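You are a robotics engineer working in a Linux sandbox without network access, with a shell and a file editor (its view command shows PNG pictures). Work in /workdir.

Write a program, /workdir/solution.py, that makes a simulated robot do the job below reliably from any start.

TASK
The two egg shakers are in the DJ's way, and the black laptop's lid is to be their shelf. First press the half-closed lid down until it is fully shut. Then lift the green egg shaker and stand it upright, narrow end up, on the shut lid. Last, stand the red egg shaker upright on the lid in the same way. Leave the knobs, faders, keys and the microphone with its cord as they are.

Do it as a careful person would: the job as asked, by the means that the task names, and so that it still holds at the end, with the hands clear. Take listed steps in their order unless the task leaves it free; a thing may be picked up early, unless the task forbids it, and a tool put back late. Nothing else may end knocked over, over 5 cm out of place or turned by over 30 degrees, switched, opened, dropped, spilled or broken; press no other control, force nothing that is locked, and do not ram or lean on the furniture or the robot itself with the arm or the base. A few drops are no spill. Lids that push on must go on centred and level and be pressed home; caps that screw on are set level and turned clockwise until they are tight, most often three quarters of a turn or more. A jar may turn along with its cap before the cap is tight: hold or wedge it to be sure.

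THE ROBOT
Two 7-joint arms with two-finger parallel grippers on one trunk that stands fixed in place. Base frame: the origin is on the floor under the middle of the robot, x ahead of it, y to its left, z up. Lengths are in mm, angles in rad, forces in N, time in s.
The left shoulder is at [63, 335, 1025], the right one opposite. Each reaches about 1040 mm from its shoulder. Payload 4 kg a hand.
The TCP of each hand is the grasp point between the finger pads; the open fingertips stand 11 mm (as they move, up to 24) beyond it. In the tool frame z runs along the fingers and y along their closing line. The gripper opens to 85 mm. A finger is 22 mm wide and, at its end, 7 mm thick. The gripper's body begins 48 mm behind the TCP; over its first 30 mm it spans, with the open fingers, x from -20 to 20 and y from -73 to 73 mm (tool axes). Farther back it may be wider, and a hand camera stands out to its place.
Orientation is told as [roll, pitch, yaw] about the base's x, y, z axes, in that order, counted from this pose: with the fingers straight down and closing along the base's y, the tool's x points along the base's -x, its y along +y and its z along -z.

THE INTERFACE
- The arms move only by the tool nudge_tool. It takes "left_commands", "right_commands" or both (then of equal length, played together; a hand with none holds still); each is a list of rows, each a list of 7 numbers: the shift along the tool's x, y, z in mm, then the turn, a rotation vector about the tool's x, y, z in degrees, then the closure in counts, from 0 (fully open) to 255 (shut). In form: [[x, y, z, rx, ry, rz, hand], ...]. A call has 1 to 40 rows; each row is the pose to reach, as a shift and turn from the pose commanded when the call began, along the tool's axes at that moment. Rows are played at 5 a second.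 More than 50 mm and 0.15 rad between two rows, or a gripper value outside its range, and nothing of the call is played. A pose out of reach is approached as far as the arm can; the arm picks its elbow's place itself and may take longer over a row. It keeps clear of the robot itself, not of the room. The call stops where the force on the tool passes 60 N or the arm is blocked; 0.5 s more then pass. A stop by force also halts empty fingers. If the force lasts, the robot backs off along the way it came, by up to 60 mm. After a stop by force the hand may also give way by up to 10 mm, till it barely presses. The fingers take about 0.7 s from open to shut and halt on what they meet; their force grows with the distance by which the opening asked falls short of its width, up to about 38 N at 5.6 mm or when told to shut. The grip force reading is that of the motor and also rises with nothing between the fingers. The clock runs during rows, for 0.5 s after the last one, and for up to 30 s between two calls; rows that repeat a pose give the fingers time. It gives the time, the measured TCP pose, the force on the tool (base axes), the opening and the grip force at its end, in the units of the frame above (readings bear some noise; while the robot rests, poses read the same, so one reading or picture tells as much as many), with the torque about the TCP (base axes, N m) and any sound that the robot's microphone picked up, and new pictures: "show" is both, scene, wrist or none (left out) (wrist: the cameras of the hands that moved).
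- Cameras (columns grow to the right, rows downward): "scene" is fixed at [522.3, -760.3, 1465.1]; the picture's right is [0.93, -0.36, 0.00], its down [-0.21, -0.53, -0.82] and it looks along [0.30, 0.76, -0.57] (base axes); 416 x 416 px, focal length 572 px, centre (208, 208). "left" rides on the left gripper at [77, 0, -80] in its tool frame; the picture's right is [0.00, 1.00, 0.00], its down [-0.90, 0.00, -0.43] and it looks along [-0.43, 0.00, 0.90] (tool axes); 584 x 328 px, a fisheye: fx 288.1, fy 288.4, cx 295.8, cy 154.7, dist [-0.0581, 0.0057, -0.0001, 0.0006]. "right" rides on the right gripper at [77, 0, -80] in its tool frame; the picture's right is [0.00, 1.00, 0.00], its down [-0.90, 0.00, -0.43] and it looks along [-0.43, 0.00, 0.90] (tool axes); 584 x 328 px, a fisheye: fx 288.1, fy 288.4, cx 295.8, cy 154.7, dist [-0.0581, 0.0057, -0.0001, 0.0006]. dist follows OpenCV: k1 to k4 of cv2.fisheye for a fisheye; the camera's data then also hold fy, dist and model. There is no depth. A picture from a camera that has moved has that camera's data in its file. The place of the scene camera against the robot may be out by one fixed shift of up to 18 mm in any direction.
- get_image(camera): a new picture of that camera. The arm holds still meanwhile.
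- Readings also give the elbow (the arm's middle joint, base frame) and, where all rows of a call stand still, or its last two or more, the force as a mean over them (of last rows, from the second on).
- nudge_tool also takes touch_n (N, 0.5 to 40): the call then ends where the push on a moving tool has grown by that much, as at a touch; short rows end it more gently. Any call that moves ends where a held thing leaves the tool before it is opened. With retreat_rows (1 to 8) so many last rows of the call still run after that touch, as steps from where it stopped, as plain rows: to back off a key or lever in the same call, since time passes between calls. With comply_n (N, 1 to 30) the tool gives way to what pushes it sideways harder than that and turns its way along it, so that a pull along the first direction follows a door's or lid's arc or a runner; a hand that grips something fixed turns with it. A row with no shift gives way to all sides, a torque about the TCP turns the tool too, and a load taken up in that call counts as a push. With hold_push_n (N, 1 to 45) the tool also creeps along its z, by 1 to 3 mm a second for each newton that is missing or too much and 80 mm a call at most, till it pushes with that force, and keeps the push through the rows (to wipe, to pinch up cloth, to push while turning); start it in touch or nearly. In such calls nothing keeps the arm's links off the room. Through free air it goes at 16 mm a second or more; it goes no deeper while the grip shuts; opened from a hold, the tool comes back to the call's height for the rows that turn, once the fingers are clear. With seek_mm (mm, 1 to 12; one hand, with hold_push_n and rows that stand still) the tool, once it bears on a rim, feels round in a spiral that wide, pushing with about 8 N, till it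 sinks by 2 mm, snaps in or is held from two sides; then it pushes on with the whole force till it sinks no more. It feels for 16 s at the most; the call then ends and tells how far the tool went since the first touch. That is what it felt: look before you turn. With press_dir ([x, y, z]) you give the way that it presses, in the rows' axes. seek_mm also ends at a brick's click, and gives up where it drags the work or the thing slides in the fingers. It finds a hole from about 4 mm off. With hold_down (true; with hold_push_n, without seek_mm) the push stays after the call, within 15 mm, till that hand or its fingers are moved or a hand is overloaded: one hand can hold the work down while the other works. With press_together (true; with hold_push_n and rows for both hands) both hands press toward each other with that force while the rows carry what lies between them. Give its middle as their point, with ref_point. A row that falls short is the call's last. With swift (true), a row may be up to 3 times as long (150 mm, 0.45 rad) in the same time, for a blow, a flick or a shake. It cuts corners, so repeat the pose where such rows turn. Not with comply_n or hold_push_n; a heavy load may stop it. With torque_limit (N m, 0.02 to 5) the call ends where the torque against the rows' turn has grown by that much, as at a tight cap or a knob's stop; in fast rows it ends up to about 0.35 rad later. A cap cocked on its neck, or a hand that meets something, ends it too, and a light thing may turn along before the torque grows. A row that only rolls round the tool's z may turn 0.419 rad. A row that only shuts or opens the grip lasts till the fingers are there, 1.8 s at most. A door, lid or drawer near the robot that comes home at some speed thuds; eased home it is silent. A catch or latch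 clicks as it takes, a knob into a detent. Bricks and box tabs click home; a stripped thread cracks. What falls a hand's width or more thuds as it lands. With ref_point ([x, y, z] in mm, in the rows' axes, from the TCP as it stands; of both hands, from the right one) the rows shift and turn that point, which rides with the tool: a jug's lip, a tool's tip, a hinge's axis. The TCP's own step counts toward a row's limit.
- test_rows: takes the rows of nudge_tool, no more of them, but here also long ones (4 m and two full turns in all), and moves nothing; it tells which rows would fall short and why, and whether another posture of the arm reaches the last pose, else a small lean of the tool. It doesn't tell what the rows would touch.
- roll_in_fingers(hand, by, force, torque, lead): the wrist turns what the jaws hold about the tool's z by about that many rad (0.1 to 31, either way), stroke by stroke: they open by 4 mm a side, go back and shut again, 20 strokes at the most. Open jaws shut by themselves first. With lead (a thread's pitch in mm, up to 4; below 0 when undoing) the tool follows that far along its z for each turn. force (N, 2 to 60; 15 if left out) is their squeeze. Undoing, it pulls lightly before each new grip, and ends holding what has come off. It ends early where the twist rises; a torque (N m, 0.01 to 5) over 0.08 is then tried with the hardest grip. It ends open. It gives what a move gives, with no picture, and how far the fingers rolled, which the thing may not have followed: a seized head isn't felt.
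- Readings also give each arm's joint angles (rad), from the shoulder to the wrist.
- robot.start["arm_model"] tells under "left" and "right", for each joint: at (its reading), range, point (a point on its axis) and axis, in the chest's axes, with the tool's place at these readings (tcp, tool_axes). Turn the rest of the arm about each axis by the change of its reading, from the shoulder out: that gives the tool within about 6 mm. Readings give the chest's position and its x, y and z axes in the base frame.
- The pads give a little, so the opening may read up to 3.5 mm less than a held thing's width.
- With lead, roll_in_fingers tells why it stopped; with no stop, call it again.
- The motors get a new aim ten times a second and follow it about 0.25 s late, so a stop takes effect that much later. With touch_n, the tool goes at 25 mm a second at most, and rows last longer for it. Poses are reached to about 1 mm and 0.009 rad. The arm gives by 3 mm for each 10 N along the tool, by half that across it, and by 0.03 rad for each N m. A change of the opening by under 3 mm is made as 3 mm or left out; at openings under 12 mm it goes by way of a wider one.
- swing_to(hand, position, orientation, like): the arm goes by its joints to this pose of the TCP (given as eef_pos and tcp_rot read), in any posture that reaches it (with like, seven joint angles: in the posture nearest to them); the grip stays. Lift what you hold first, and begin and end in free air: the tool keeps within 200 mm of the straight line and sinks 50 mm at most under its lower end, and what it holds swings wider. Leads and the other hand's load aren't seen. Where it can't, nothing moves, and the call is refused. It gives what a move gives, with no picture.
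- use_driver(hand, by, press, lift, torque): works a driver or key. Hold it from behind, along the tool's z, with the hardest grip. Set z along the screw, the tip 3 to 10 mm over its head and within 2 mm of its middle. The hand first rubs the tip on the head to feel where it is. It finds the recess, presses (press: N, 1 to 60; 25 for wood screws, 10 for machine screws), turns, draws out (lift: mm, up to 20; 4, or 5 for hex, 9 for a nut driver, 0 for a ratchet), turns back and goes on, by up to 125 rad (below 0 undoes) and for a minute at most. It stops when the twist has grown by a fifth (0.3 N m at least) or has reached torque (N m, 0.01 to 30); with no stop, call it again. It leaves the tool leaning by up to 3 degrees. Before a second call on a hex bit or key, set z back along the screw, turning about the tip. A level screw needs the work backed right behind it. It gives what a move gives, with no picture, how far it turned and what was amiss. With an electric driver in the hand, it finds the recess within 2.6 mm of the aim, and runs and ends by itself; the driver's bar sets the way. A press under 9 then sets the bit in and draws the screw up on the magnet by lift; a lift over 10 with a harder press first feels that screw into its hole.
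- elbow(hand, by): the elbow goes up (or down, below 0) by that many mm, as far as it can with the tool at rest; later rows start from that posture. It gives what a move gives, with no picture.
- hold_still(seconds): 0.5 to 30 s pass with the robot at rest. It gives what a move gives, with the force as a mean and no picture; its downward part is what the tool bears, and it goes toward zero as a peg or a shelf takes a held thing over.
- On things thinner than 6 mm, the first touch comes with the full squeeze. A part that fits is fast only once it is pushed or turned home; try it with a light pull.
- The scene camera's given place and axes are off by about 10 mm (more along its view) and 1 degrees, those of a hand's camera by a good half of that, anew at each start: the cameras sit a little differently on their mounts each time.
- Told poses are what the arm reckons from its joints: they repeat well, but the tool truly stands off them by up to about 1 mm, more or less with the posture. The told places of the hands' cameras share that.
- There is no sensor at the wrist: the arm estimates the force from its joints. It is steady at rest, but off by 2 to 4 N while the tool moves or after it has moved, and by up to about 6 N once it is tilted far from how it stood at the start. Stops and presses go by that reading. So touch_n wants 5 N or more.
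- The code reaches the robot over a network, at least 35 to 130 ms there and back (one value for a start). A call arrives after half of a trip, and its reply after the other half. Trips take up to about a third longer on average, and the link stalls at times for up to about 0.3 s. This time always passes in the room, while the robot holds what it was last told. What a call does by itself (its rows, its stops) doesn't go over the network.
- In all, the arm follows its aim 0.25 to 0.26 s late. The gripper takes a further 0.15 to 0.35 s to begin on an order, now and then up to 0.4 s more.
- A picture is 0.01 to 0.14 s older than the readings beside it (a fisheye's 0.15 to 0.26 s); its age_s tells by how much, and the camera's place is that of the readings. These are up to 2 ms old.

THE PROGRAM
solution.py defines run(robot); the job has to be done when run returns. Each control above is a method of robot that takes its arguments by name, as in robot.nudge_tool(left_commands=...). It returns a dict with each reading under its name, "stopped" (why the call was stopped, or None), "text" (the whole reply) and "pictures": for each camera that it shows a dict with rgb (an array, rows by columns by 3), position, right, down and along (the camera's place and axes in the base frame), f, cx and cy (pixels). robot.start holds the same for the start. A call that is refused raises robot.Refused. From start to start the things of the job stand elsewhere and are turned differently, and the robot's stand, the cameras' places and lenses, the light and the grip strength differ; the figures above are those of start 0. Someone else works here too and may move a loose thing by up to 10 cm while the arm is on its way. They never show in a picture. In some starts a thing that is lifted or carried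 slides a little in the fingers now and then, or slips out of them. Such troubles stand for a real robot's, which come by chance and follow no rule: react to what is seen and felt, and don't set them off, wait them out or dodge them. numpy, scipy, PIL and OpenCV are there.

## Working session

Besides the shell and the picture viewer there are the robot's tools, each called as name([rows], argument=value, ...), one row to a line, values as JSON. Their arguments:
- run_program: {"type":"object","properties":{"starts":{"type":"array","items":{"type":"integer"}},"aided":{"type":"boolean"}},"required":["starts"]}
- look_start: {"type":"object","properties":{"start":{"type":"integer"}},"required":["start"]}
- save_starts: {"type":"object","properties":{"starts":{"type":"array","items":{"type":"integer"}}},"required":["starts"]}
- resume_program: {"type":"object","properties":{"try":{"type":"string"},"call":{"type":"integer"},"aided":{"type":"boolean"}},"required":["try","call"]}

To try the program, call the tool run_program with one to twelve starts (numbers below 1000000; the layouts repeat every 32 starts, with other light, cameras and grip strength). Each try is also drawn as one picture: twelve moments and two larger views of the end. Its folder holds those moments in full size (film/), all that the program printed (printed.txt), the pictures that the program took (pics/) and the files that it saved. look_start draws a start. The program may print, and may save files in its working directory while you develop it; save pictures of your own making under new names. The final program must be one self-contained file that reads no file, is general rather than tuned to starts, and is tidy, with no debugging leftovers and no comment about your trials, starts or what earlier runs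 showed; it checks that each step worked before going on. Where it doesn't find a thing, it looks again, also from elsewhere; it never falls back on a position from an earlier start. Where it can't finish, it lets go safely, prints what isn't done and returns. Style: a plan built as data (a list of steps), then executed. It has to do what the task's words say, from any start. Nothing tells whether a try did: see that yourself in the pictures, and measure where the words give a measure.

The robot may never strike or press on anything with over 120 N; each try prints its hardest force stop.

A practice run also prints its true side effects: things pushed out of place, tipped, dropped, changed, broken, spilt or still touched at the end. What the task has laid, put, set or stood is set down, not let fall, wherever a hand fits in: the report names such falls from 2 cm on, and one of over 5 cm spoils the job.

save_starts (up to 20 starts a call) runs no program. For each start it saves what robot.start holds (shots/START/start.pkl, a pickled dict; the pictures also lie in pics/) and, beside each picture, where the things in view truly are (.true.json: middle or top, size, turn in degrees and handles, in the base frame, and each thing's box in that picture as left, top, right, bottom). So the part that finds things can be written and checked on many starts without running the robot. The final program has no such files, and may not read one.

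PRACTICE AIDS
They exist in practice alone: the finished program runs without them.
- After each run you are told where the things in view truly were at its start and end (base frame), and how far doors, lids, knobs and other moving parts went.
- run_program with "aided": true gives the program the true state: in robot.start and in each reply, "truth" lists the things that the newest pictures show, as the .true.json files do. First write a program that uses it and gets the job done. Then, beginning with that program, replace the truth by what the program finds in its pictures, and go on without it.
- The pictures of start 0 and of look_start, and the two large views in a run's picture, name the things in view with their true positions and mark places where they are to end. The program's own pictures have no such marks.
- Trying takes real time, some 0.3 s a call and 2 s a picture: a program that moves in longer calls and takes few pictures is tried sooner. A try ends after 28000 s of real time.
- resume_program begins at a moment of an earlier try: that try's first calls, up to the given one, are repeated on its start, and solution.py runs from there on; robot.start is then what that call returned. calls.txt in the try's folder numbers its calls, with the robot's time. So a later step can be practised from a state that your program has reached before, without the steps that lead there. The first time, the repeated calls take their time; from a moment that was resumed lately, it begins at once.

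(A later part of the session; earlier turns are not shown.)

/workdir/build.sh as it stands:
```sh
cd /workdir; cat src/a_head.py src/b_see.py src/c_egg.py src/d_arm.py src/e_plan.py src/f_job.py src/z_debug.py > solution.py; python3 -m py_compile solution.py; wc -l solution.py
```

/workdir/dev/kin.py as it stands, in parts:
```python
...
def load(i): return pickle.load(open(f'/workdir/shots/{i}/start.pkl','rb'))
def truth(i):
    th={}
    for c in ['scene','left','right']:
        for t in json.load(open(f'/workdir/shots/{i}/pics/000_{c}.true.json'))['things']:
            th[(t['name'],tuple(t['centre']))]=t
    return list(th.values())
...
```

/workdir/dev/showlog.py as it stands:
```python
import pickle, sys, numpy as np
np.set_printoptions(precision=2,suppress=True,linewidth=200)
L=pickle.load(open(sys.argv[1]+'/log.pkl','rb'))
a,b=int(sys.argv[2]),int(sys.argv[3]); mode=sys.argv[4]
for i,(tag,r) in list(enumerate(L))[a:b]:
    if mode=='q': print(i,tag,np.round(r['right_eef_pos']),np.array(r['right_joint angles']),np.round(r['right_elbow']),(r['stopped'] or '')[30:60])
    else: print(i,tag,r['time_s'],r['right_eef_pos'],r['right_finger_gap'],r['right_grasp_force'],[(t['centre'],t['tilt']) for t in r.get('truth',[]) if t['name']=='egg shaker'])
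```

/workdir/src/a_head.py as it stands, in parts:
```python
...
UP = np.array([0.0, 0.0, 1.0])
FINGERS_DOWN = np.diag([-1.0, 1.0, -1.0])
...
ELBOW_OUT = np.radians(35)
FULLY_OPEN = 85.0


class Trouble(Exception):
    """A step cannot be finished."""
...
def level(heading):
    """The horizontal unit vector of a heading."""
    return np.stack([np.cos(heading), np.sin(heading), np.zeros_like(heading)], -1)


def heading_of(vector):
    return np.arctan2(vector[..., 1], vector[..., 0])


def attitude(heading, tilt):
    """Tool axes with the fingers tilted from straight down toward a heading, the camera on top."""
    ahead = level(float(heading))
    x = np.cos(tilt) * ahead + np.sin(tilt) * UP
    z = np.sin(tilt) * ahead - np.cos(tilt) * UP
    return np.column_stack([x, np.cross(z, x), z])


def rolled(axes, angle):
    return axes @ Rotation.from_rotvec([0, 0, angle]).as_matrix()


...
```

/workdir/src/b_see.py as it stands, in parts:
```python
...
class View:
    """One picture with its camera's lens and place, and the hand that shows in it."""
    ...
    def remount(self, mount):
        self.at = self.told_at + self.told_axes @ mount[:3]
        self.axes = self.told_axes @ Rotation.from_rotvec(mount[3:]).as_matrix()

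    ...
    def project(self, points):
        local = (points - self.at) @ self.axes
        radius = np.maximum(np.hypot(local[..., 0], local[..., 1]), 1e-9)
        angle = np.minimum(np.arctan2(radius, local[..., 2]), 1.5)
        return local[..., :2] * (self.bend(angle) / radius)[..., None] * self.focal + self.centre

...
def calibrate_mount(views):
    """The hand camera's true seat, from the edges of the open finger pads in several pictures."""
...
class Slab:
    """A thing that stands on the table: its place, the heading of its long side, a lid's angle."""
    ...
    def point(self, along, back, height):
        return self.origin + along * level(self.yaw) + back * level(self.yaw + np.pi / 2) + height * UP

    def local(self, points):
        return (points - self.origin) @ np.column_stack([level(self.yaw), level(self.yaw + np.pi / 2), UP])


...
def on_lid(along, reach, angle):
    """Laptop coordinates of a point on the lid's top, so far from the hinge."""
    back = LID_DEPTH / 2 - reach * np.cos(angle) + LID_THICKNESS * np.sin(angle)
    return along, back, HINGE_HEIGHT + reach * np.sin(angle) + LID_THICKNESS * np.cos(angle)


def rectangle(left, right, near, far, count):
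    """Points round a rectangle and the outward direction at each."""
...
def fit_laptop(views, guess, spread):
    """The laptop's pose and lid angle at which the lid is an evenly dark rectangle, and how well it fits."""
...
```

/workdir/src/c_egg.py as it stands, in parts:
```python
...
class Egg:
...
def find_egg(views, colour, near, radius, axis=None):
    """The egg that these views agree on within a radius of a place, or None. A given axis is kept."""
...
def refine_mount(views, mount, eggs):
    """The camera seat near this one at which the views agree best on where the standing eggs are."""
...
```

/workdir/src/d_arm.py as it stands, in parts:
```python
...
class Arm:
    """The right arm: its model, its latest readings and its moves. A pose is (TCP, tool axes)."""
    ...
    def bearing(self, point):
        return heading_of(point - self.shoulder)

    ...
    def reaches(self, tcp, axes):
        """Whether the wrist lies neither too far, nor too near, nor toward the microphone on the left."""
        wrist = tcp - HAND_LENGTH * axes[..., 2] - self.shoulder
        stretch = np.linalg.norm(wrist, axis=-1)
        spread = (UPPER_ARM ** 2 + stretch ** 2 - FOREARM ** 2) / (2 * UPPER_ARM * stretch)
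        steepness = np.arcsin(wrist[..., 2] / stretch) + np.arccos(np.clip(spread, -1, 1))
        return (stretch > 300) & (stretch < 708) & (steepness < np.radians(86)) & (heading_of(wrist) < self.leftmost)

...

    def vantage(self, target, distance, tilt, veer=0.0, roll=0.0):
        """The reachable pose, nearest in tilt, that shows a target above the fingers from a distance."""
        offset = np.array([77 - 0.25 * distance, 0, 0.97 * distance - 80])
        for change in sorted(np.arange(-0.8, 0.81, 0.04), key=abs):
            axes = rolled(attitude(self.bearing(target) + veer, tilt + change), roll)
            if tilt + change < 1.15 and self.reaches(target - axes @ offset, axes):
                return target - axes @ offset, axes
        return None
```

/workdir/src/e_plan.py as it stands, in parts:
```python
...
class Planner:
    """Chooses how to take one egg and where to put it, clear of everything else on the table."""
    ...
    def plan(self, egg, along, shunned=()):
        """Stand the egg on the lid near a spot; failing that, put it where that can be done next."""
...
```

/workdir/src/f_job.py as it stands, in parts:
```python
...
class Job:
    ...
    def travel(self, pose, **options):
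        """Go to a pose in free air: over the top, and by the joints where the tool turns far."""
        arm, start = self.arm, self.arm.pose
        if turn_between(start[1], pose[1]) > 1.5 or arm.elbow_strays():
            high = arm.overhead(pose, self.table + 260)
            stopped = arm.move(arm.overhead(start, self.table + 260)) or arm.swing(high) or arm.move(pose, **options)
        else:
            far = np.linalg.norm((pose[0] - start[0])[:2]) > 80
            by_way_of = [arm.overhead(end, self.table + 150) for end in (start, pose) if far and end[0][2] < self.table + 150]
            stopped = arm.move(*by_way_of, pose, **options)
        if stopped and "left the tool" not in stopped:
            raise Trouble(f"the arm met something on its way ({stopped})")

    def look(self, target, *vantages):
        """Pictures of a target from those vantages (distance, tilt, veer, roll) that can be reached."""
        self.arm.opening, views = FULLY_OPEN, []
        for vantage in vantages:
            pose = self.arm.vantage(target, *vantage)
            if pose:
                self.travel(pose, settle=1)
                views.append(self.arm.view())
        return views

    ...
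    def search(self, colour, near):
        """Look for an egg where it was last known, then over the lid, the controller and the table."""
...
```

View /workdir/runs/006_start2/film.png

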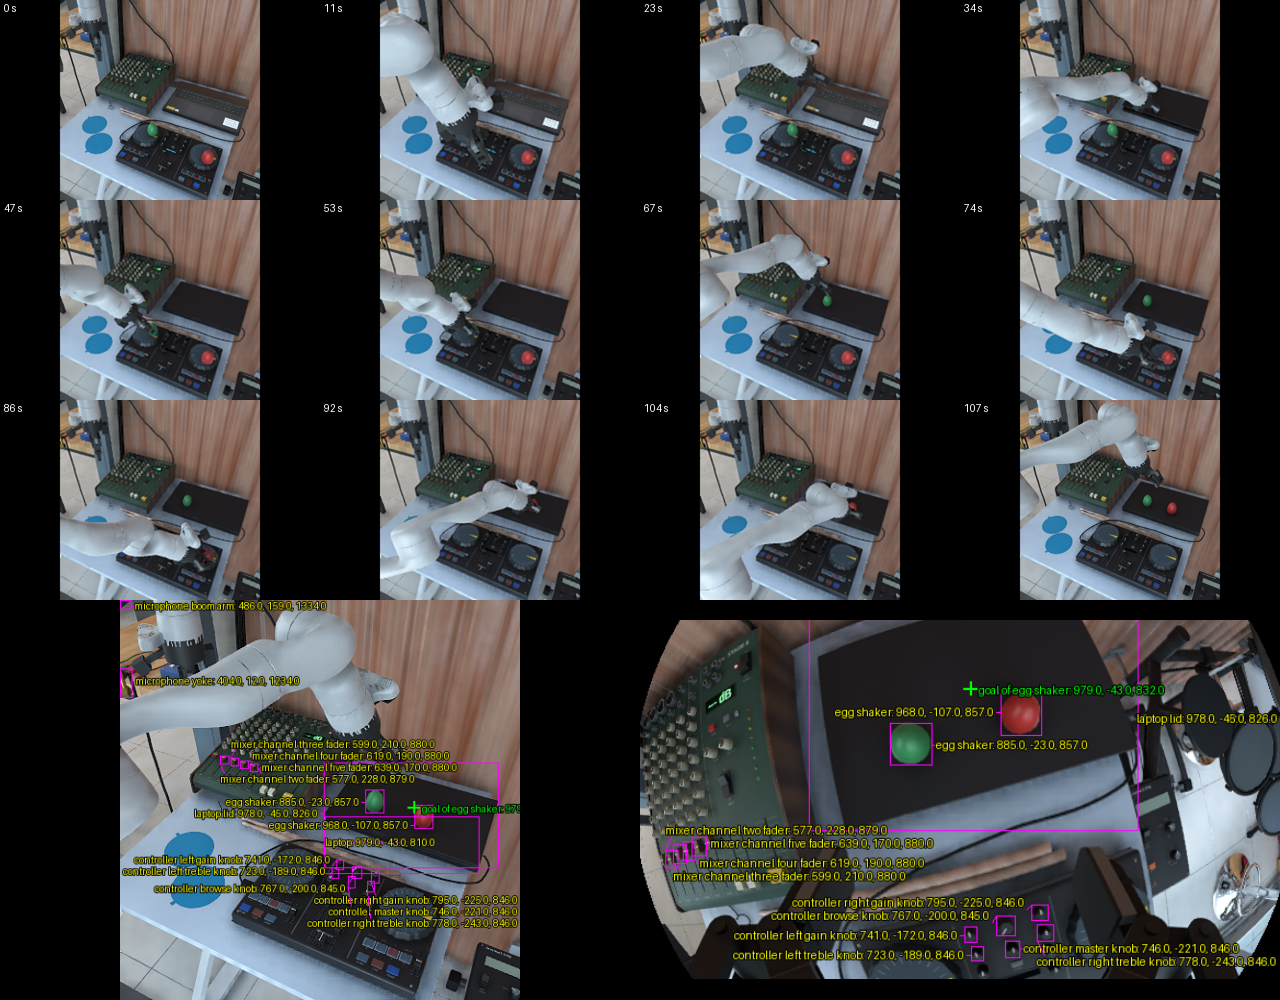

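```bash
cd /workdir; python3 - <<'E'
s=open('src/d_arm.py').read()
a=s.index('    def vantage(')
s=s[:a]+'''    def vantage(self, target, floor, distance, tilt, veer=0.0, roll=0.0):
        """A reachable pose above a floor that shows a target from about this distance and tilt, or None."""
        for change, further in product(sorted(np.arange(-0.8, 0.81, 0.04), key=abs), range(0, 121, 15)):
            axes = rolled(attitude(self.bearing(target) + veer, tilt + change), roll)
            tcp = target - axes @ (CAMERA_SEAT + (distance + further) * CAMERA_AIM)
            if tilt + change < 1.15 and tcp[2] > floor and self.reaches(tcp, axes):
                return tcp, axes
        return None

'''
open('src/d_arm.py','w').write(s)
s=open('src/a_head.py').read()
s=s.replace('''FULLY_OPEN = 85.0
''','''FULLY_OPEN = 85.0
CAMERA_SEAT, CAMERA_AIM = np.array([77.0, 0.0, -80.0]), np.array([-0.25, 0.0, 0.97])
SAFE_HEIGHT, TURNING_HEIGHT = 140.0, 260.0
''')
open('src/a_head.py','w').write(s)
s=open('src/f_job.py').read()
s=s.replace("self.arm.vantage(target, *vantage)","self.arm.vantage(target, self.table + SAFE_HEIGHT + 2, *vantage)")
s=s.replace("self.table + 260","self.table + TURNING_HEIGHT").replace("self.table + 150","self.table + SAFE_HEIGHT")
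open('src/f_job.py','w').write(s)
E
sh build.sh
cat > dev/u8.py <<'E'
import sys,glob,pickle,time
src=''.join(open('/workdir/src/'+f).read() for f in ('a_head.py','b_see.py','c_egg.py','d_arm.py','e_plan.py'))
exec(src); sys.path.insert(0,'/workdir/dev'); import kin
np.set_printoptions(precision=1,suppress=True,linewidth=200)
class R: pass
def layout(n):
    r=R(); r.start=kin.load(n); arm=Arm(r); T=kin.truth(n)
    lap=[t for t in T if t['name']=='laptop'][0]; laptop=Slab(np.r_[lap['centre'][:2],800.],np.radians(lap['yaw']))
    L=pickle.load(open('/workdir/runs/004_start%d/log.pkl'%n,'rb')); N={x['name']:x for t,r in L for x in r.get('truth',[])}
    a,b=(np.array(N['controller %s gain knob'%s]['pivot']) for s in('left','right')); yaw=heading_of(b-a)
    deck=Slab(np.r_[((a+b)/2-49.5*level(yaw+np.pi/2))[:2],800.],yaw)
    arm.leftmost=arm.bearing(deck.point(-118,0,0))+.2
    eggs=sorted([np.array(x['centre']) for x in T if x['name']=='egg shaker'],key=lambda c:-c[1])
    return arm,deck,laptop,eggs
def one(args):
    n,colour,where,head=args
    arm,deck,laptop,eggs=layout(n); rng=np.random.default_rng(head)
    others=[Egg(eggs[1],UP)] if colour=='g' else [Egg(laptop.point(-80,-50,57),UP)]
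    P=Planner(arm,deck,laptop,others); u=-100 if colour=='g' else 100
    front=deck.local(laptop.point(u,-117,0))[1]
    c={'gap':deck.point(u,(72+front)/2,20 if front>140 else 32),'lid':laptop.point(u*.6+10,-60,49),'deck':deck.point(u*1.0,-80,60)}[where]
    egg=Egg(c,level(arm.bearing(c)+np.radians(head))); out=''
    for k in range(4):
        t=P.plan(egg,-80 if colour=='g' else 40)
        if t is None: return out+'X'
        egg=t.goal; onlid=abs(laptop.local(egg.centre)[1])<100
        out+=('S' if onlid else 'w') if egg.upright else ('l' if onlid else 'r')
        if out[-1]=='S': return out
    return out+'?'
if __name__=='__main__':
    from multiprocessing import Pool
    t0=time.time()
    with Pool() as p:
      for n in (1,10,2,18):
        for colour in 'gr':
            print(n,colour,' | '.join(w+' '+' '.join('%-3s'%x for x in p.map(one,[(n,colour,w,h) for h in range(0,360,45)])) for w in('gap','lid','deck')),'%.0f'%(time.time()-t0),flush=True)
E
nproc; OMP_NUM_THREADS=1 timeout 550 python3 dev/u8.py
```

```text
1015 solution.py
2
1 g gap rS  rS  X   rS  S   S   X   rS  | lid rS  rS  rS  rS  S   X   rS  rS  | deck rS  rS  S   rS  rS  rS  S   S   28
1 r gap X   X   X   X   X   X   X   X   | lid X   X   rS  X   X   X   rS  X   | deck rS  rS  rS  S   S   S   wS  rS  60
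10 g gap X   S   X   lS  lS  S   X   lS  | lid lS  lS  lS  S   S   S   S   S   | deck lS  lS  lS  lS  lS  lS  S   S   94
10 r gap X   S   X   rS  X   S   X   rS  | lid rS  rS  S   wS  S   S   S   rS  | deck S   S   S   S   S   S   S   S   121
2 g gap rS  rS  rS  S   S   S   S   rS  | lid rS  rS  rS  rS  S   S   rS  rS  | deck rS  rS  S   rS  rS  rS  S   S   143
2 r gap rS  rS  rS  S   X   rS  rS  rS  | lid X   X   rS  X   wS  X   rS  X   | deck rS  rS  S   S   S   S   S   rS  177
18 g gap rS  rS  rS  rS  S   S   S   rS  | lid rS  X   rS  X   S   X   rS  X   | deck rS  rS  S   rS  rS  rS  S   S   202
18 r gap rS  rS  rS  wS  X   rS  rS  rS  | lid X   X   rS  X   wS  X   rS  X   | deck rS  rS  S   S   S   S   S   rS  236
```

run_program(starts=[1,10,35,50,58,62])

```text
start 1: the program ran to its end; ended at 101 s after 67 calls; force stops 0; side effects: none; picture: runs/007_start1/film.png
truly, at the start (base frame, mm): laptop lid middle [948.0, -16.0, 885.0], turned to 30.0 degrees (shut 0.0, open 116.0); egg shaker middle [682.0, -88.0, 879.0], turned 42.0 degrees; laptop middle [938.0, -27.0, 810.0], turned -45.0 degrees; egg shaker middle [870.0, -297.0, 879.0], turned -19.0 degrees; microphone yoke middle [439.0, 48.0, 1234.0], turned to 0.0 degrees (shut -60.0, open 60.0); broadcast microphone middle [407.0, 25.0, 1203.0], turned to -0.0 degrees (shut -40.0, open 30.0); microphone boom arm middle [521.0, 195.0, 1334.0], turned to -0.0 degrees (shut -22.0, open 25.0); controller left play key middle [574.0, -171.0, 837.0], slid to -0.0 (shut 0.0, open 2.0); controller left cue key middle [593.0, -190.0, 837.0], slid to -0.0 (shut 0.0, open 2.0); controller left sync key middle [612.0, -209.0, 837.0], slid to -0.0 (shut 0.0, open 2.0); controller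 left pad one middle [595.0, -149.0, 837.0], slid to -0.0 (shut 0.0, open 2.0); controller left pad two middle [611.0, -165.0, 837.0], slid to -0.0 (shut 0.0, open 2.0); controller left pad three middle [627.0, -180.0, 837.0], slid to -0.0 (shut 0.0, open 2.0); controller left pad four middle [643.0, -195.0, 837.0], slid to -0.0 (shut 0.0, open 2.0); controller left tempo slider middle [656.0, -213.0, 843.0], slid to 20.0 (shut 0.0, open 40.0); controller crossfader middle [686.0, -283.0, 843.0], slid to 22.0 (shut 0.0, open 44.0)
truly, at the end (base frame, mm): laptop lid middle [936.0, -28.0, 826.0], turned to -0.0 degrees (shut 0.0, open 116.0); egg shaker middle [839.0, -5.0, 857.0], turned 48.0 degrees; laptop middle [938.0, -27.0, 810.0], turned -45.0 degrees; egg shaker middle [923.0, -89.0, 857.0], turned 1.0 degrees; microphone yoke middle [439.0, 48.0, 1234.0], turned to 0.0 degrees (shut -60.0, open 60.0); broadcast microphone middle [407.0, 25.0, 1203.0], turned to -0.0 degrees (shut -40.0, open 30.0); microphone boom arm middle [521.0, 195.0, 1334.0], turned to -0.0 degrees (shut -22.0, open 25.0); controller left gain knob middle [776.0, -136.0, 846.0], turned to 135.0 degrees (shut 0.0, open 270.0); controller left treble knob middle [759.0, -154.0, 846.0], turned to 135.0 degrees (shut 0.0, open 270.0); controller browse knob middle [802.0, -164.0, 845.0], turned to 0.0 degrees (shut 0.0, open 270.0); controller left bass knob middle [741.0, -172.0, 846.0], turned to 135.0 degrees (shut 0.0, open 270.0); controller master knob middle [781.0, -186.0, 846.0], turned to 135.0 degrees (shut 0.0, open 270.0); controller right gain knob middle [831.0, -189.0, 846.0], turned to 135.0 degrees (shut 0.0, open 270.0); controller left filter knob middle [724.0,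 -190.0, 846.0], turned to 135.0 degrees (shut 0.0, open 270.0); left jog wheel middle [684.0, -116.0, 844.0], turned to 0.1 degrees (shut 0.0, open 360.0); controller right treble knob middle [813.0, -207.0, 846.0], turned to 135.0 degrees (shut 0.0, open 270.0)
truly, parts that move: laptop lid turns from 0 (shut) to 116 (open) degrees: 30 at the start, -0 to 30 on the way, -0 at the end; microphone yoke turns from -60 (shut) to 60 (open) degrees: 0 at the start, 0 to 0 on the way, 0 at the end; broadcast microphone turns from -40 (shut) to 30 (open) degrees: -0 at the start, -0 to -0 on the way, -0 at the end; microphone boom arm turns from -22 (shut) to 25 (open) degrees: -0 at the start, -0 to -0 on the way, -0 at the end; controller left play key slides from 0 (shut) to 2 (open) mm: -0 at the start, -0 to -0 on the way, -0 at the end; controller left cue key slides from 0 (shut) to 2 (open) mm: -0 at the start, -0 to -0 on the way, -0 at the end; controller left sync key slides from 0 (shut) to 2 (open) mm: -0 at the start, -0 to -0 on the way, -0 at the end; controller left pad one slides from 0 (shut) to 2 (open) mm: -0 at the start, -0 to -0 on the way, -0 at the end
Done: find the egg shakers and the controller.
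Done: press the laptop's lid shut.
Done: stand the green egg shaker on the lid.
Done: stand the red egg shaker on the lid.
Done: check the shelf with the hand clear.

start 10: the program ran to its end; ended at 95 s after 62 calls; force stops 0; side effects: none; picture: runs/007_start10/film.png
truly, at the start (base frame, mm): laptop lid middle [659.0, -682.0, 885.0], turned to 30.0 degrees (shut 0.0, open 116.0); egg shaker middle [431.0, -562.0, 879.0], turned -166.0 degrees; laptop middle [644.0, -682.0, 810.0], turned -90.0 degrees; egg shaker middle [419.0, -796.0, 879.0], turned -84.0 degrees; left jog wheel middle [402.0, -566.0, 844.0], turned to -0.0 degrees (shut 0.0, open 360.0); controller left filter knob middle [378.0, -646.0, 846.0], turned to 135.0 degrees (shut 0.0, open 270.0); controller left tempo slider middle [313.0, -614.0, 843.0], slid to 20.0 (shut 0.0, open 40.0); broadcast microphone middle [305.0, -271.0, 1203.0], turned to -0.0 degrees (shut -40.0, open 30.0); controller left pad three middle [316.0, -570.0, 837.0], slid to -0.0 (shut 0.0, open 2.0); controller left pad two middle [316.0, -548.0, 837.0], slid to -0.0 (shut 0.0, open 2.0); controller left bass knob middle [403.0, -646.0, 846.0], turned to 135.0 degrees (shut 0.0, open 270.0); controller left pad four middle [316.0, -592.0, 837.0], slid to -0.0 (shut 0.0, open 2.0); controller left pad one middle [316.0, -526.0, 837.0], slid to -0.0 (shut 0.0, open 2.0); controller left treble knob middle [428.0, -645.0, 846.0], turned to 135.0 degrees (shut 0.0, open 270.0); controller left channel fader middle [356.0, -664.0, 843.0], slid to 40.0 (shut 0.0, open 40.0); controller left cue key middle [285.0, -554.0, 837.0], slid to -0.0 (shut 0.0, open 2.0)
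truly, at the end (base frame, mm): laptop lid middle [642.0, -682.0, 826.0], turned to -0.0 degrees (shut 0.0, open 116.0); egg shaker middle [592.0, -601.0, 857.0], turned -167.0 degrees; laptop middle [644.0, -682.0, 810.0], turned -90.0 degrees; egg shaker middle [591.0, -720.0, 857.0], turned -69.0 degrees; controller left gain knob middle [453.0, -645.0, 846.0], turned to 135.0 degrees (shut 0.0, open 270.0); controller left treble knob middle [428.0, -645.0, 846.0], turned to 135.0 degrees (shut 0.0, open 270.0); controller browse knob middle [451.0, -683.0, 845.0], turned to 0.0 degrees (shut 0.0, open 270.0); controller left bass knob middle [403.0, -646.0, 846.0], turned to 135.0 degrees (shut 0.0, open 270.0); controller master knob middle [421.0, -684.0, 846.0], turned to 135.0 degrees (shut 0.0, open 270.0); left jog wheel middle [402.0, -566.0, 844.0], turned to -0.0 degrees (shut 0.0, open 360.0); controller right gain knob middle [453.0, -721.0, 846.0], turned to 135.0 degrees (shut 0.0, open 270.0); controller left filter knob middle [378.0, -646.0, 846.0], turned to 135.0 degrees (shut 0.0, open 270.0); controller right treble knob middle [428.0, -721.0, 846.0], turned to 135.0 degrees (shut 0.0, open 270.0); controller load key middle [397.0, -684.0, 837.0], slid to -0.0 (shut 0.0, open 2.0); controller right bass knob middle [403.0, -722.0, 846.0], turned to 135.0 degrees (shut 0.0, open 270.0); controller left channel fader middle [356.0, -664.0, 843.0], slid to 40.0 (shut 0.0, open 40.0)
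truly, parts that move: laptop lid turns from 0 (shut) to 116 (open) degrees: 30 at the start, -0 to 30 on the way, -0 at the end; left jog wheel turns from 0 (shut) to 360 (open) degrees: -0 at the start, -0 to -0 on the way, -0 at the end; controller left filter knob turns from 0 (shut) to 270 (open) degrees: 135 at the start, 135 to 135 on the way, 135 at the end; controller left tempo slider slides from 0 (shut) to 40 (open) mm: 20 at the start, 20 to 20 on the way, 20 at the end; broadcast microphone turns from -40 (shut) to 30 (open) degrees: -0 at the start, -0 to -0 on the way, -0 at the end; controller left pad three slides from 0 (shut) to 2 (open) mm: -0 at the start, -0 to -0 on the way, -0 at the end; controller left pad two slides from 0 (shut) to 2 (open) mm: -0 at the start, -0 to -0 on the way, -0 at the end; controller left bass knob turns from 0 (shut) to 270 (open) degrees: 135 at the start, 135 to 135 on the way, 135 at the end
Done: find the egg shakers and the controller.
Done: press the laptop's lid shut.
Done: stand the green egg shaker on the lid.
Done: stand the red egg shaker on the lid.
Done: check the shelf with the hand clear.

start 35: the program ran to its end; ended at 110 s after 65 calls; force stops 0; side effects: none; picture: runs/007_start35/film.png
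truly, at the start (base frame, mm): laptop lid middle [987.0, -19.0, 884.0], turned to 29.3 degrees (shut 0.0, open 116.0); egg shaker middle [647.0, -169.0, 879.0], turned 52.0 degrees; laptop middle [977.0, -30.0, 810.0], turned -42.0 degrees; egg shaker middle [832.0, -322.0, 879.0], turned 149.0 degrees; mixer channel four fader middle [619.0, 190.0, 880.0], slid to 57.0 (shut 0.0, open 60.0); mixer channel three fader middle [599.0, 210.0, 880.0], slid to 57.0 (shut 0.0, open 60.0); mixer channel five fader middle [639.0, 170.0, 880.0], slid to 57.0 (shut 0.0, open 60.0); mixer channel two fader middle [576.0, 228.0, 879.0], slid to 54.0 (shut 0.0, open 60.0); mixer monitor fader middle [645.0, 84.0, 873.0], slid to -0.0 (shut 0.0, open 60.0); mixer channel six fader middle [659.0, 150.0, 880.0], slid to 57.0 (shut 0.0, open 60.0); mixer channel one fader middle [558.0, 250.0, 880.0], slid to 57.0 (shut 0.0, open 60.0); mixer channel four pan knob middle [647.0, 218.0, 886.0], turned to 135.0 degrees (shut 0.0, open 270.0); mixer channel three pan knob middle [627.0, 238.0, 886.0], turned to 135.0 degrees (shut 0.0, open 270.0); mixer echo return fader middle [661.0, 68.0, 873.0], slid to -0.0 (shut 0.0, open 60.0); mixer channel five pan knob middle [667.0, 198.0, 886.0], turned to 135.0 degrees (shut 0.0, open 270.0); mixer channel two pan knob middle [607.0, 258.0, 886.0], turned to 135.0 degrees (shut 0.0, open 270.0)
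truly, at the end (base frame, mm): laptop lid middle [976.0, -31.0, 826.0], turned to -0.0 degrees (shut 0.0, open 116.0); egg shaker middle [878.0, -13.0, 857.0], turned 53.0 degrees; laptop middle [977.0, -30.0, 810.0], turned -42.0 degrees; egg shaker middle [970.0, -94.0, 857.0], turned 174.0 degrees; controller left gain knob middle [741.0, -171.0, 846.0], turned to 135.0 degrees (shut 0.0, open 270.0); controller browse knob middle [767.0, -199.0, 845.0], turned to 0.0 degrees (shut 0.0, open 270.0); controller right gain knob middle [795.0, -225.0, 846.0], turned to 135.0 degrees (shut 0.0, open 270.0); controller left treble knob middle [724.0, -189.0, 846.0], turned to 135.0 degrees (shut 0.0, open 270.0); mixer channel four fader middle [619.0, 190.0, 880.0], slid to 57.0 (shut 0.0, open 60.0); mixer channel three fader middle [599.0, 210.0, 880.0], slid to 57.0 (shut 0.0, open 60.0); controller master knob middle [746.0, -221.0, 846.0], turned to 135.0 degrees (shut 0.0, open 270.0); mixer channel five fader middle [639.0, 170.0, 880.0], slid to 57.0 (shut 0.0, open 60.0); mixer channel two fader middle [576.0, 228.0, 879.0], slid to 54.0 (shut 0.0, open 60.0); controller right treble knob middle [778.0, -242.0, 846.0], turned to 135.0 degrees (shut 0.0, open 270.0); controller cord middle [809.0, -138.0, 806.0]; mixer monitor fader middle [645.0, 84.0, 873.0], slid to -0.0 (shut 0.0, open 60.0)
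truly, parts that move: laptop lid turns from 0 (shut) to 116 (open) degrees: 29.3 at the start, -0 to 29.3 on the way, -0 at the end; mixer channel four fader slides from 0 (shut) to 60 (open) mm: 57 at the start, 57 to 57 on the way, 57 at the end; mixer channel three fader slides from 0 (shut) to 60 (open) mm: 57 at the start, 57 to 57 on the way, 57 at the end; mixer channel five fader slides from 0 (shut) to 60 (open) mm: 57 at the start, 57 to 57 on the way, 57 at the end; mixer channel two fader slides from 0 (shut) to 60 (open) mm: 54 at the start, 54 to 54 on the way, 54 at the end; mixer monitor fader slides from 0 (shut) to 60 (open) mm: -0 at the start, -0 to -0 on the way, -0 at the end; mixer channel six fader slides from 0 (shut) to 60 (open) mm: 57 at the start, 57 to 57 on the way, 57 at the end; mixer channel one fader slides from 0 (shut) to 60 (open) mm: 57 at the start, 57 to 57 on the way, 57 at the end
Done: find the egg shakers and the controller.
Done: press the laptop's lid shut.
Done: stand the green egg shaker on the lid.
Done: stand the red egg shaker on the lid.
Done: check the shelf with the hand clear.

start 50: the program ran to its end; ended at 108 s after 64 calls; force stops 0; side effects: none; picture: runs/007_start50/film.png
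truly, at the start (base frame, mm): laptop lid middle [1013.0, -59.0, 883.0], turned to 28.8 degrees (shut 0.0, open 116.0); egg shaker middle [643.0, -206.0, 879.0], turned 15.0 degrees; laptop middle [1002.0, -67.0, 810.0], turned -52.0 degrees; egg shaker middle [796.0, -373.0, 879.0], turned -124.0 degrees; microphone yoke middle [404.0, -58.0, 1234.0], turned to 0.0 degrees (shut -60.0, open 60.0); broadcast microphone middle [372.0, -81.0, 1203.0], turned to -0.0 degrees (shut -40.0, open 30.0); microphone boom arm middle [486.0, 89.0, 1334.0], turned to -0.0 degrees (shut -22.0, open 25.0); controller left play key middle [538.0, -277.0, 837.0], slid to -0.0 (shut 0.0, open 2.0); controller left cue key middle [558.0, -296.0, 837.0], slid to -0.0 (shut 0.0, open 2.0); controller left sync key middle [577.0, -315.0, 837.0], slid to -0.0 (shut 0.0, open 2.0); controller left pad one middle [560.0, -255.0, 837.0], slid to -0.0 (shut 0.0, open 2.0); controller left pad two middle [576.0, -270.0, 837.0], slid to -0.0 (shut 0.0, open 2.0); controller left pad three middle [592.0, -286.0, 837.0], slid to -0.0 (shut 0.0, open 2.0); controller left pad four middle [607.0, -301.0, 837.0], slid to -0.0 (shut 0.0, open 2.0); controller left tempo slider middle [621.0, -319.0, 843.0], slid to 20.0 (shut 0.0, open 40.0); mixer channel one fader middle [558.0, 180.0, 880.0], slid to 57.0 (shut 0.0, open 60.0)
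truly, at the end (base frame, mm): laptop lid middle [1001.0, -68.0, 826.0], turned to -0.0 degrees (shut 0.0, open 116.0); egg shaker middle [910.0, -36.0, 857.0], turned 25.0 degrees; laptop middle [1002.0, -67.0, 810.0], turned -52.0 degrees; egg shaker middle [985.0, -131.0, 857.0], turned -102.0 degrees; microphone yoke middle [404.0, -58.0, 1234.0], turned to 0.0 degrees (shut -60.0, open 60.0); broadcast microphone middle [372.0, -81.0, 1203.0], turned to -0.0 degrees (shut -40.0, open 30.0); microphone boom arm middle [486.0, 89.0, 1334.0], turned to -0.0 degrees (shut -22.0, open 25.0); controller left gain knob middle [741.0, -242.0, 846.0], turned to 135.0 degrees (shut 0.0, open 270.0); mixer main fader middle [692.0, -34.0, 873.0], slid to -0.0 (shut 0.0, open 60.0); controller browse knob middle [767.0, -270.0, 845.0], turned to 0.0 degrees (shut 0.0, open 270.0); controller cord middle [800.0, -204.0, 807.0]; controller right gain knob middle [795.0, -295.0, 846.0], turned to 135.0 degrees (shut 0.0, open 270.0); controller left treble knob middle [724.0, -260.0, 846.0], turned to 135.0 degrees (shut 0.0, open 270.0); drumstick middle [722.0, -136.0, 807.0], turned 134.0 degrees; drumstick middle [723.0, -157.0, 807.0], turned 134.0 degrees; controller master knob middle [746.0, -292.0, 846.0], turned to 135.0 degrees (shut 0.0, open 270.0)
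truly, parts that move: laptop lid turns from 0 (shut) to 116 (open) degrees: 28.8 at the start, -0 to 28.8 on the way, -0 at the end; microphone yoke turns from -60 (shut) to 60 (open) degrees: 0 at the start, 0 to 0 on the way, 0 at the end; broadcast microphone turns from -40 (shut) to 30 (open) degrees: -0 at the start, -0 to -0 on the way, -0 at the end; microphone boom arm turns from -22 (shut) to 25 (open) degrees: -0 at the start, -0 to -0 on the way, -0 at the end; controller left play key slides from 0 (shut) to 2 (open) mm: -0 at the start, -0 to -0 on the way, -0 at the end; controller left cue key slides from 0 (shut) to 2 (open) mm: -0 at the start, -0 to -0 on the way, -0 at the end; controller left sync key slides from 0 (shut) to 2 (open) mm: -0 at the start, -0 to -0 on the way, -0 at the end; controller left pad one slides from 0 (shut) to 2 (open) mm: -0 at the start, -0 to -0 on the way, -0 at the end
Done: find the egg shakers and the controller.
Done: press the laptop's lid shut.
Done: stand the green egg shaker on the lid.
Done: stand the red egg shaker on the lid.
Done: check the shelf with the hand clear.

start 58: the program ran to its end; ended at 100 s after 62 calls; force stops 0; side effects: none; picture: runs/007_start58/film.png
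truly, at the start (base frame, mm): laptop lid middle [913.0, -52.0, 885.0], turned to 30.0 degrees (shut 0.0, open 116.0); egg shaker middle [649.0, -151.0, 879.0], turned -135.0 degrees; laptop middle [902.0, -62.0, 810.0], turned -45.0 degrees; egg shaker middle [819.0, -342.0, 879.0], turned 128.0 degrees; microphone yoke middle [404.0, 12.0, 1234.0], turned to 0.0 degrees (shut -60.0, open 60.0); broadcast microphone middle [372.0, -11.0, 1203.0], turned to -0.0 degrees (shut -40.0, open 30.0); mixer channel three fader middle [599.0, 210.0, 880.0], slid to 57.0 (shut 0.0, open 60.0); mixer channel two fader middle [577.0, 228.0, 879.0], slid to 54.0 (shut 0.0, open 60.0); mixer channel four fader middle [619.0, 190.0, 880.0], slid to 57.0 (shut 0.0, open 60.0); mixer channel five fader middle [639.0, 170.0, 880.0], slid to 57.0 (shut 0.0, open 60.0); mixer channel one fader middle [558.0, 250.0, 880.0], slid to 57.0 (shut 0.0, open 60.0); mixer channel three pan knob middle [627.0, 238.0, 886.0], turned to 135.0 degrees (shut 0.0, open 270.0); mixer channel six fader middle [659.0, 149.0, 880.0], slid to 57.0 (shut 0.0, open 60.0); mixer channel four pan knob middle [647.0, 218.0, 886.0], turned to 135.0 degrees (shut 0.0, open 270.0); mixer channel two pan knob middle [607.0, 258.0, 886.0], turned to 135.0 degrees (shut 0.0, open 270.0); mixer channel five pan knob middle [667.0, 198.0, 886.0], turned to 135.0 degrees (shut 0.0, open 270.0)
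truly, at the end (base frame, mm): laptop lid middle [901.0, -64.0, 826.0], turned to -0.0 degrees (shut 0.0, open 116.0); egg shaker middle [806.0, -43.0, 857.0], turned -130.0 degrees; laptop middle [902.0, -62.0, 810.0], turned -45.0 degrees; egg shaker middle [890.0, -129.0, 857.0], turned 153.0 degrees; microphone yoke middle [404.0, 12.0, 1234.0], turned to 0.0 degrees (shut -60.0, open 60.0); controller left gain knob middle [741.0, -172.0, 846.0], turned to 135.0 degrees (shut 0.0, open 270.0); controller left treble knob middle [723.0, -189.0, 846.0], turned to 135.0 degrees (shut 0.0, open 270.0); controller browse knob middle [767.0, -200.0, 845.0], turned to 0.0 degrees (shut 0.0, open 270.0); broadcast microphone middle [372.0, -11.0, 1203.0], turned to -0.0 degrees (shut -40.0, open 30.0); controller left bass knob middle [706.0, -207.0, 846.0], turned to 135.0 degrees (shut 0.0, open 270.0); controller master knob middle [746.0, -221.0, 846.0], turned to 135.0 degrees (shut 0.0, open 270.0); controller right gain knob middle [795.0, -225.0, 846.0], turned to 135.0 degrees (shut 0.0, open 270.0); controller left filter knob middle [688.0, -225.0, 846.0], turned to 135.0 degrees (shut 0.0, open 270.0); left jog wheel middle [649.0, -151.0, 844.0], turned to 0.1 degrees (shut 0.0, open 360.0); controller right treble knob middle [778.0, -243.0, 846.0], turned to 135.0 degrees (shut 0.0, open 270.0); controller load key middle [729.0, -238.0, 837.0], slid to -0.0 (shut 0.0, open 2.0)
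truly, parts that move: laptop lid turns from 0 (shut) to 116 (open) degrees: 30 at the start, -0 to 30 on the way, -0 at the end; microphone yoke turns from -60 (shut) to 60 (open) degrees: 0 at the start, 0 to 0 on the way, 0 at the end; broadcast microphone turns from -40 (shut) to 30 (open) degrees: -0 at the start, -0 to -0 on the way, -0 at the end; mixer channel three fader slides from 0 (shut) to 60 (open) mm: 57 at the start, 57 to 57 on the way, 57 at the end; mixer channel two fader slides from 0 (shut) to 60 (open) mm: 54 at the start, 54 to 54 on the way, 54 at the end; mixer channel four fader slides from 0 (shut) to 60 (open) mm: 57 at the start, 57 to 57 on the way, 57 at the end; mixer channel five fader slides from 0 (shut) to 60 (open) mm: 57 at the start, 57 to 57 on the way, 57 at the end; mixer channel one fader slides from 0 (shut) to 60 (open) mm: 57 at the start, 57 to 57 on the way, 57 at the end
Done: find the egg shakers and the controller.
Done: press the laptop's lid shut.
Done: stand the green egg shaker on the lid.
Done: stand the red egg shaker on the lid.
Done: check the shelf with the hand clear.

start 62: the program ran to its end; ended at 99 s after 62 calls; force stops 0; side effects: none; picture: runs/007_start62/film.png
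truly, at the start (base frame, mm): laptop lid middle [913.0, -52.0, 885.0], turned to 30.0 degrees (shut 0.0, open 116.0); egg shaker middle [629.0, -161.0, 879.0], turned 17.0 degrees; laptop middle [902.0, -62.0, 810.0], turned -45.0 degrees; egg shaker middle [806.0, -339.0, 879.0], turned -35.0 degrees; broadcast microphone middle [372.0, -11.0, 1203.0], turned to -0.0 degrees (shut -40.0, open 30.0); microphone yoke middle [404.0, 12.0, 1234.0], turned to 0.0 degrees (shut -60.0, open 60.0); jog wheel cover middle [452.0, 20.0, 800.0], turned 110.0 degrees; mixer channel one fader middle [558.0, 250.0, 880.0], slid to 57.0 (shut 0.0, open 60.0); mixer channel two fader middle [576.0, 228.0, 879.0], slid to 54.0 (shut 0.0, open 60.0); twist tie middle [543.0, 124.0, 802.0], turned -135.0 degrees; mixer channel three fader middle [599.0, 210.0, 880.0], slid to 57.0 (shut 0.0, open 60.0); microphone boom arm middle [486.0, 159.0, 1334.0], turned to -0.0 degrees (shut -22.0, open 25.0); mixer channel four fader middle [619.0, 190.0, 880.0], slid to 57.0 (shut 0.0, open 60.0); mixer channel one pan knob middle [586.0, 278.0, 886.0], turned to 135.0 degrees (shut 0.0, open 270.0); mixer channel five fader middle [639.0, 170.0, 880.0], slid to 57.0 (shut 0.0, open 60.0); mixer channel two pan knob middle [607.0, 258.0, 886.0], turned to 135.0 degrees (shut 0.0, open 270.0)
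truly, at the end (base frame, mm): laptop lid middle [901.0, -63.0, 826.0], turned to -0.0 degrees (shut 0.0, open 116.0); egg shaker middle [809.0, -43.0, 857.0], turned 22.0 degrees; laptop middle [902.0, -62.0, 810.0], turned -45.0 degrees; egg shaker middle [893.0, -127.0, 857.0], turned -9.0 degrees; broadcast microphone middle [372.0, -11.0, 1203.0], turned to -0.0 degrees (shut -40.0, open 30.0); microphone yoke middle [404.0, 12.0, 1234.0], turned to 0.0 degrees (shut -60.0, open 60.0); controller left gain knob middle [741.0, -171.0, 846.0], turned to 135.0 degrees (shut 0.0, open 270.0); controller left treble knob middle [724.0, -189.0, 846.0], turned to 135.0 degrees (shut 0.0, open 270.0); controller browse knob middle [767.0, -199.0, 845.0], turned to 0.0 degrees (shut 0.0, open 270.0); controller left bass knob middle [706.0, -207.0, 846.0], turned to 135.0 degrees (shut 0.0, open 270.0); controller master knob middle [746.0, -221.0, 846.0], turned to 135.0 degrees (shut 0.0, open 270.0); controller right gain knob middle [795.0, -225.0, 846.0], turned to 135.0 degrees (shut 0.0, open 270.0); controller left filter knob middle [688.0, -225.0, 846.0], turned to 135.0 degrees (shut 0.0, open 270.0); left jog wheel middle [649.0, -151.0, 844.0], turned to -1.0 degrees (shut 0.0, open 360.0); controller right treble knob middle [778.0, -242.0, 846.0], turned to 135.0 degrees (shut 0.0, open 270.0); controller load key middle [729.0, -238.0, 837.0], slid to -0.0 (shut 0.0, open 2.0)
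truly, parts that move: laptop lid turns from 0 (shut) to 116 (open) degrees: 30 at the start, -0 to 30 on the way, -0 at the end; broadcast microphone turns from -40 (shut) to 30 (open) degrees: -0 at the start, -0 to -0 on the way, -0 at the end; microphone yoke turns from -60 (shut) to 60 (open) degrees: 0 at the start, 0 to 0 on the way, 0 at the end; mixer channel one fader slides from 0 (shut) to 60 (open) mm: 57 at the start, 57 to 57 on the way, 57 at the end; mixer channel two fader slides from 0 (shut) to 60 (open) mm: 54 at the start, 54 to 54 on the way, 54 at the end; mixer channel three fader slides from 0 (shut) to 60 (open) mm: 57 at the start, 57 to 57 on the way, 57 at the end; microphone boom arm turns from -22 (shut) to 25 (open) degrees: -0 at the start, -0 to -0 on the way, -0 at the end; mixer channel four fader slides from 0 (shut) to 60 (open) mm: 57 at the start, 57 to 57 on the way, 57 at the end
Done: find the egg shakers and the controller.
Done: press the laptop's lid shut.
Done: stand the green egg shaker on the lid.
Done: stand the red egg shaker on the lid.
Done: check the shelf with the hand clear.
```

```bash
cd /workdir; cat > dev/brief.py <<'E'
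import sys,re,glob
for d in sorted(sum([glob.glob('/workdir/runs/'+a+'*') for a in sys.argv[1:]],[])):
    T=open(d+'/notes.txt').read(); sw=[int(x) for x in re.findall(r' sw (-?\d+)',T)][1:]
    out=[]
    for l in T.split('\n'):
        w=l.split()
        if not w: continue
        if w[0]=='survey': out.append('deck q'+w[-1]+' z'+re.search(r'origin=array\(\[.*?,.*?,\s*([\d.]+)',l).group(1)[:5])
        if w[0]=='laptop': out.append('lap %.0f q%s'%(57.3*float(re.search(r'angle=(?:np.float64\()?([\d.e-]+)',l).group(1)),w[-1]))
        if w[0]=='press': out.append('press '+w[1])
        if w[0]=='plan': out.append('|%s %.0f'%(w[1][0],float(w[2])))
        if w[0]=='grip': out.append('g'+w[1])
        if w[0]=='set_down': out.append('d'+w[1])
        if w[0]=='inspect': out.append('i'+w[-2]+'/'+w[-1])
        if w[0]=='close_in' and w[-1]=='None': out.append('c'+w[1]+'None')
        if w[0].startswith('#') and 'stopped' in l and 'changed' not in l: out.append('!'+w[0]+l[l.index('stopped')+28:][:40])
    print(d.split('/')[-1],'sw%d..%d'%(min(sw),max(sw)),'swings',T.count(' swing '),' '.join(out))
E
python3 dev/brief.py 007; grep -n "" runs/007_start1/notes.txt | sed -n '27,48p' | cut -c1-120; python3 dev/showlog.py runs/004_start1 14 24 e
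```

```text
007_start1 sw29..63 swings 1 deck q0.51 z800.0 lap 32 q0.36 press 28.67 lap 3 q0.21 lap 5 q0.3 |g 30 |g 30 g38.6 d0.01 i0.18/2 |r 40 g38.6 d1.87 i0.18/2
007_start10 sw13..47 swings 1 deck q0.51 z799.0 lap 30 q0.49 press 30.02 lap 2 q0.36 |g 25 g41.5 d-1.66 i0.2/2 |r 20 g41.2 d1.15 i0.16/2
007_start35 sw-3..68 swings 2 deck q0.51 z799.6 lap 30 q0.56 press 29.47 lap 0 q0.61 |g 35 g41.1 d0.75 i0.17/2 |r 50 g40.5 d4.0 d4.0 i0.21/2
007_start50 sw-10..74 swings 2 deck q0.55 z798.9 lap 29 q0.36 press 29.75 lap 0 q0.62 |g 40 g41.6 d0.65 i0.54/2 |r 55 g39.6 d2.19 i0.2/2
007_start58 sw28..60 swings 1 deck q0.57 z799.4 lap 31 q0.4 press 29.13 lap 4 q0.39 |g 25 g40.4 d-0.59 i0.24/2 |r 35 g41.6 d2.61 i0.17/2
007_start62 sw27..60 swings 1 deck q0.55 z799.8 lap 30 q0.62 press 28.74 lap 3 q0.29 |g 25 g42.1 d-0.38 i0.22/2 |r 35 g41.2 d1.13 i0.16/2
27:close_in 70 (array([ 689.67, -116.54,  879.45]), np.float64(0.20427406853954225))
28:   #30 nudge 48.5 [ 664. -125.  935.] gap 85.0 sw 32 [-0.18  0.72 -0.83  1.58  0.95  0.66 -0.69] 
29:close_in 45 (array([ 689.68, -116.78,  878.53]), np.float64(0.25106482861272705))
30:   #32 nudge 49.8 [ 664. -126.  934.] gap 85.0 sw 31 [-0.17  0.71 -0.82  1.6   0.96  0.64 -0.72] 
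31:close_in 45 (array([ 689.41, -116.63,  878.89]), np.float64(0.22480779536748144))
32:   #34 nudge 53.1 [ 685. -118.  884.] gap 85.0 sw 31 [-0.11  0.82 -0.75  1.57  1.07  0.57 -0.79] 
33:close_in 0 (array([ 690.07, -116.74,  878.71]), np.float64(0.5899213252987958))
34:   #36 nudge 55.4 [ 685. -118.  884.] gap 38.6 sw 31 [-0.11  0.81 -0.75  1.57  1.07  0.57 -0.79] 
35:grip 38.6
36:   #37 nudge 56.5 [ 685. -118.  913.] gap 38.6 sw 33 [-0.14  0.79 -0.8   1.54  1.    0.64 -0.72] 
37:   #38 nudge 59.5 [834.  -6. 883.] gap 38.6 sw 47 [ 0.19  1.22 -0.84  0.63  0.9   0.97 -0.25] 
38:   #39 nudge 64.5 [834.  -6. 862.] gap 38.6 sw 47 [ 0.17  1.24 -0.84  0.68  0.94  0.92 -0.29] stopped in row 20 (righ
39:set_down 0.01 stopped in row 20 (right hand): the force on the tool change
40:   #40 nudge 66.1 [834.  -6. 862.] gap 63.6 sw 48 [ 0.18  1.24 -0.85  0.66  0.93  0.94 -0.27] 
41:   #41 nudge 68.4 [804. -21. 949.] gap 63.6 sw 45 [ 0.13  1.07 -0.86  0.76  0.87  1.02 -0.29] 
42:   #42 nudge 69.8 [775. -31. 964.] gap 85.0 sw 46 [ 0.18  1.07 -0.85  0.64  0.82  1.24 -0.26] 
43:   #44 nudge 71.8 [759. -97. 951.] gap 85.0 sw 57 [-0.4   1.08 -1.18  1.34  0.89  0.56  0.13] 
44:inspect green [838.28  -5.17 860.74] [0. 0. 1.] 0.18 2
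45:plan red 40.0 [2.21 0.   7.17] 85.0 [923.21 -90.26 857.06] [0. 0. 1.] 0.64
46:   #46 nudge 74.4 [ 818. -300.  952.] gap 85.0 sw 30 [-0.32  0.84 -0.68  1.3   0.91  0.55 -0.56] 
47:close_in 70 (array([ 869.15, -296.17,  880.91]), np.float64(0.28003343582937706))
48:   #48 nudge 75.5 [ 834. -299.  931.] gap 85.0 sw 29 [-0.29  0.89 -0.64  1.26  0.94  0.51 -0.59] 
14 pre2 42.2 [656.7, -97.7, 932.5] 85.0 0.0 [([682.0, -88.0, 879.0], 0), ([870.0, -297.0, 879.0], 0)]
15 pre3 43.0 [656.9, -97.9, 933.4] 85.0 0.0 [([682.0, -88.0, 879.0], 0), ([870.0, -297.0, 879.0], 0)]
16 at 44.8 [678.3, -89.7, 884.0] 85.0 0.0 [([682.0, -88.0, 879.0], 0), ([870.0, -297.0, 879.0], 0)]
17 close 46.4 [678.1, -89.5, 884.0] 38.6 39.7 [([682.0, -88.0, 879.0], 1), ([870.0, -297.0, 879.0], 0)]
18 lift 47.6 [678.7, -90.1, 914.9] 38.6 39.8 [([683.0, -88.0, 910.0], 0), ([870.0, -297.0, 879.0], 0)]
19 carry 49.0 [719.1, -69.7, 914.9] 0.0 22.5 [([756.0, -42.0, 838.0], 59), ([870.0, -297.0, 879.0], 0)]
20 carry 51.0 [759.3, -50.4, 915.3] 0.0 23.3 [([755.0, -44.0, 838.0], 53), ([870.0, -297.0, 879.0], 0)]
21 carry 52.3 [798.4, -31.6, 913.7] 0.0 23.6 [([755.0, -44.0, 838.0], 53), ([870.0, -297.0, 879.0], 0)]
22 carry 53.5 [838.0, -10.4, 914.5] 0.0 23.3 [([755.0, -44.0, 838.0], 53), ([870.0, -297.0, 879.0], 0)]
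23 lower 54.8 [839.6, -11.1, 873.5] 0.0 23.3 [([755.0, -44.0, 838.0], 53), ([870.0, -297.0, 879.0], 0)]
```

```bash
cd /workdir; cat > dev/lib.py <<'E'
import sys,glob,pickle,time,re
exec(''.join(open('/workdir/src/'+f).read() for f in ('a_head.py','b_see.py','c_egg.py','d_arm.py','e_plan.py')))
sys.path.insert(0,'/workdir/dev'); import kin
np.set_printoptions(precision=1,suppress=True,linewidth=200)
def hand(r): return (np.array(r['right_eef_pos']),Rotation.from_euler('xyz',r['right_tcp_rot']).as_matrix()@FINGERS_DOWN,r['right_finger_gap'])
def runviews(d):
    """[(call number, View)] with the run's own calibration, and laptop truth"""
    L=pickle.load(open(d+'/log.pkl','rb')); out=[]; last=None
    for i,(n,k,r) in enumerate(L):
        if n=='get_image' and k['camera']=='right': out.append((i+1,View(r['pictures']['right'],hand(last))))
        elif n!='get_image': last=r
    n=int(d.split('start')[1])%32; T=kin.truth(n)
    vs=[v for _,v in out[:4]]; m=calibrate_mount(vs)
    for v in vs: v.remount(m)
    E=sorted([np.array(x['centre']) for x in T if x['name']=='egg shaker'],key=lambda c:-c[1])
    eggs=[find_egg(vs,c,e,100,UP) for c,e in zip(('green','red'),E)]
    m=refine_mount(vs,m,eggs)
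    for _,v in out: v.remount(m)
    lap=[t for t in T if t['name']=='laptop'][0]
    return out,Slab(np.r_[lap['centre'][:2],800.],np.radians(lap['yaw'])),L
def bright(v): return (255*(v.rgb/255)**.6).astype(np.uint8)
def dots(v,pts,im,c=(255,255,0)):
    for p in v.project(pts).reshape(-1,2): cv2.circle(im,tuple(int(round(x)) for x in p),1,c,-1)
E
cat > dev/u9.py <<'E'
exec(open('/workdir/dev/lib.py').read())
rows=[]
for d,idx,a in (('007_start1',(6,7),0),('007_start62',(6,7),0),('007_start50',(4,5),.5)):
    V,lap,L=runviews('/workdir/runs/'+d); vs=[V[i][1] for i in idx]; lap.angle=a
    f,q=fit_laptop(vs,lap,[130,130,.45,.5]); print(d,f.origin-lap.origin,np.degrees([f.yaw-lap.yaw,f.angle]),q)
    rim,_=rectangle(-180,180,0,234,14); ims=[]
    for v in vs:
        im=bright(v); dots(v,np.array([f.point(*on_lid(u,r,f.angle)) for u,r in rim]),im); dots(v,np.array([lap.point(*on_lid(u,r,a)) for u,r in rim]),im,(0,255,0)); ims.append(im)
    rows.append(np.hstack(ims))
cv2.imwrite('/workdir/dev/v.png',np.vstack(rows)[:,:,::-1])
E
python3 dev/u9.py
```

```text
007_start1 [-8.1  3.6  0. ] [-0.4  3.2] 0.21379185045039767
007_start62 [-3.   1.7  0. ] [-0.4  3.3] 0.29112057826274806
007_start50 [-3.1 -2.9  0. ] [ 0.5 29.3] 0.3317831705585593
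```

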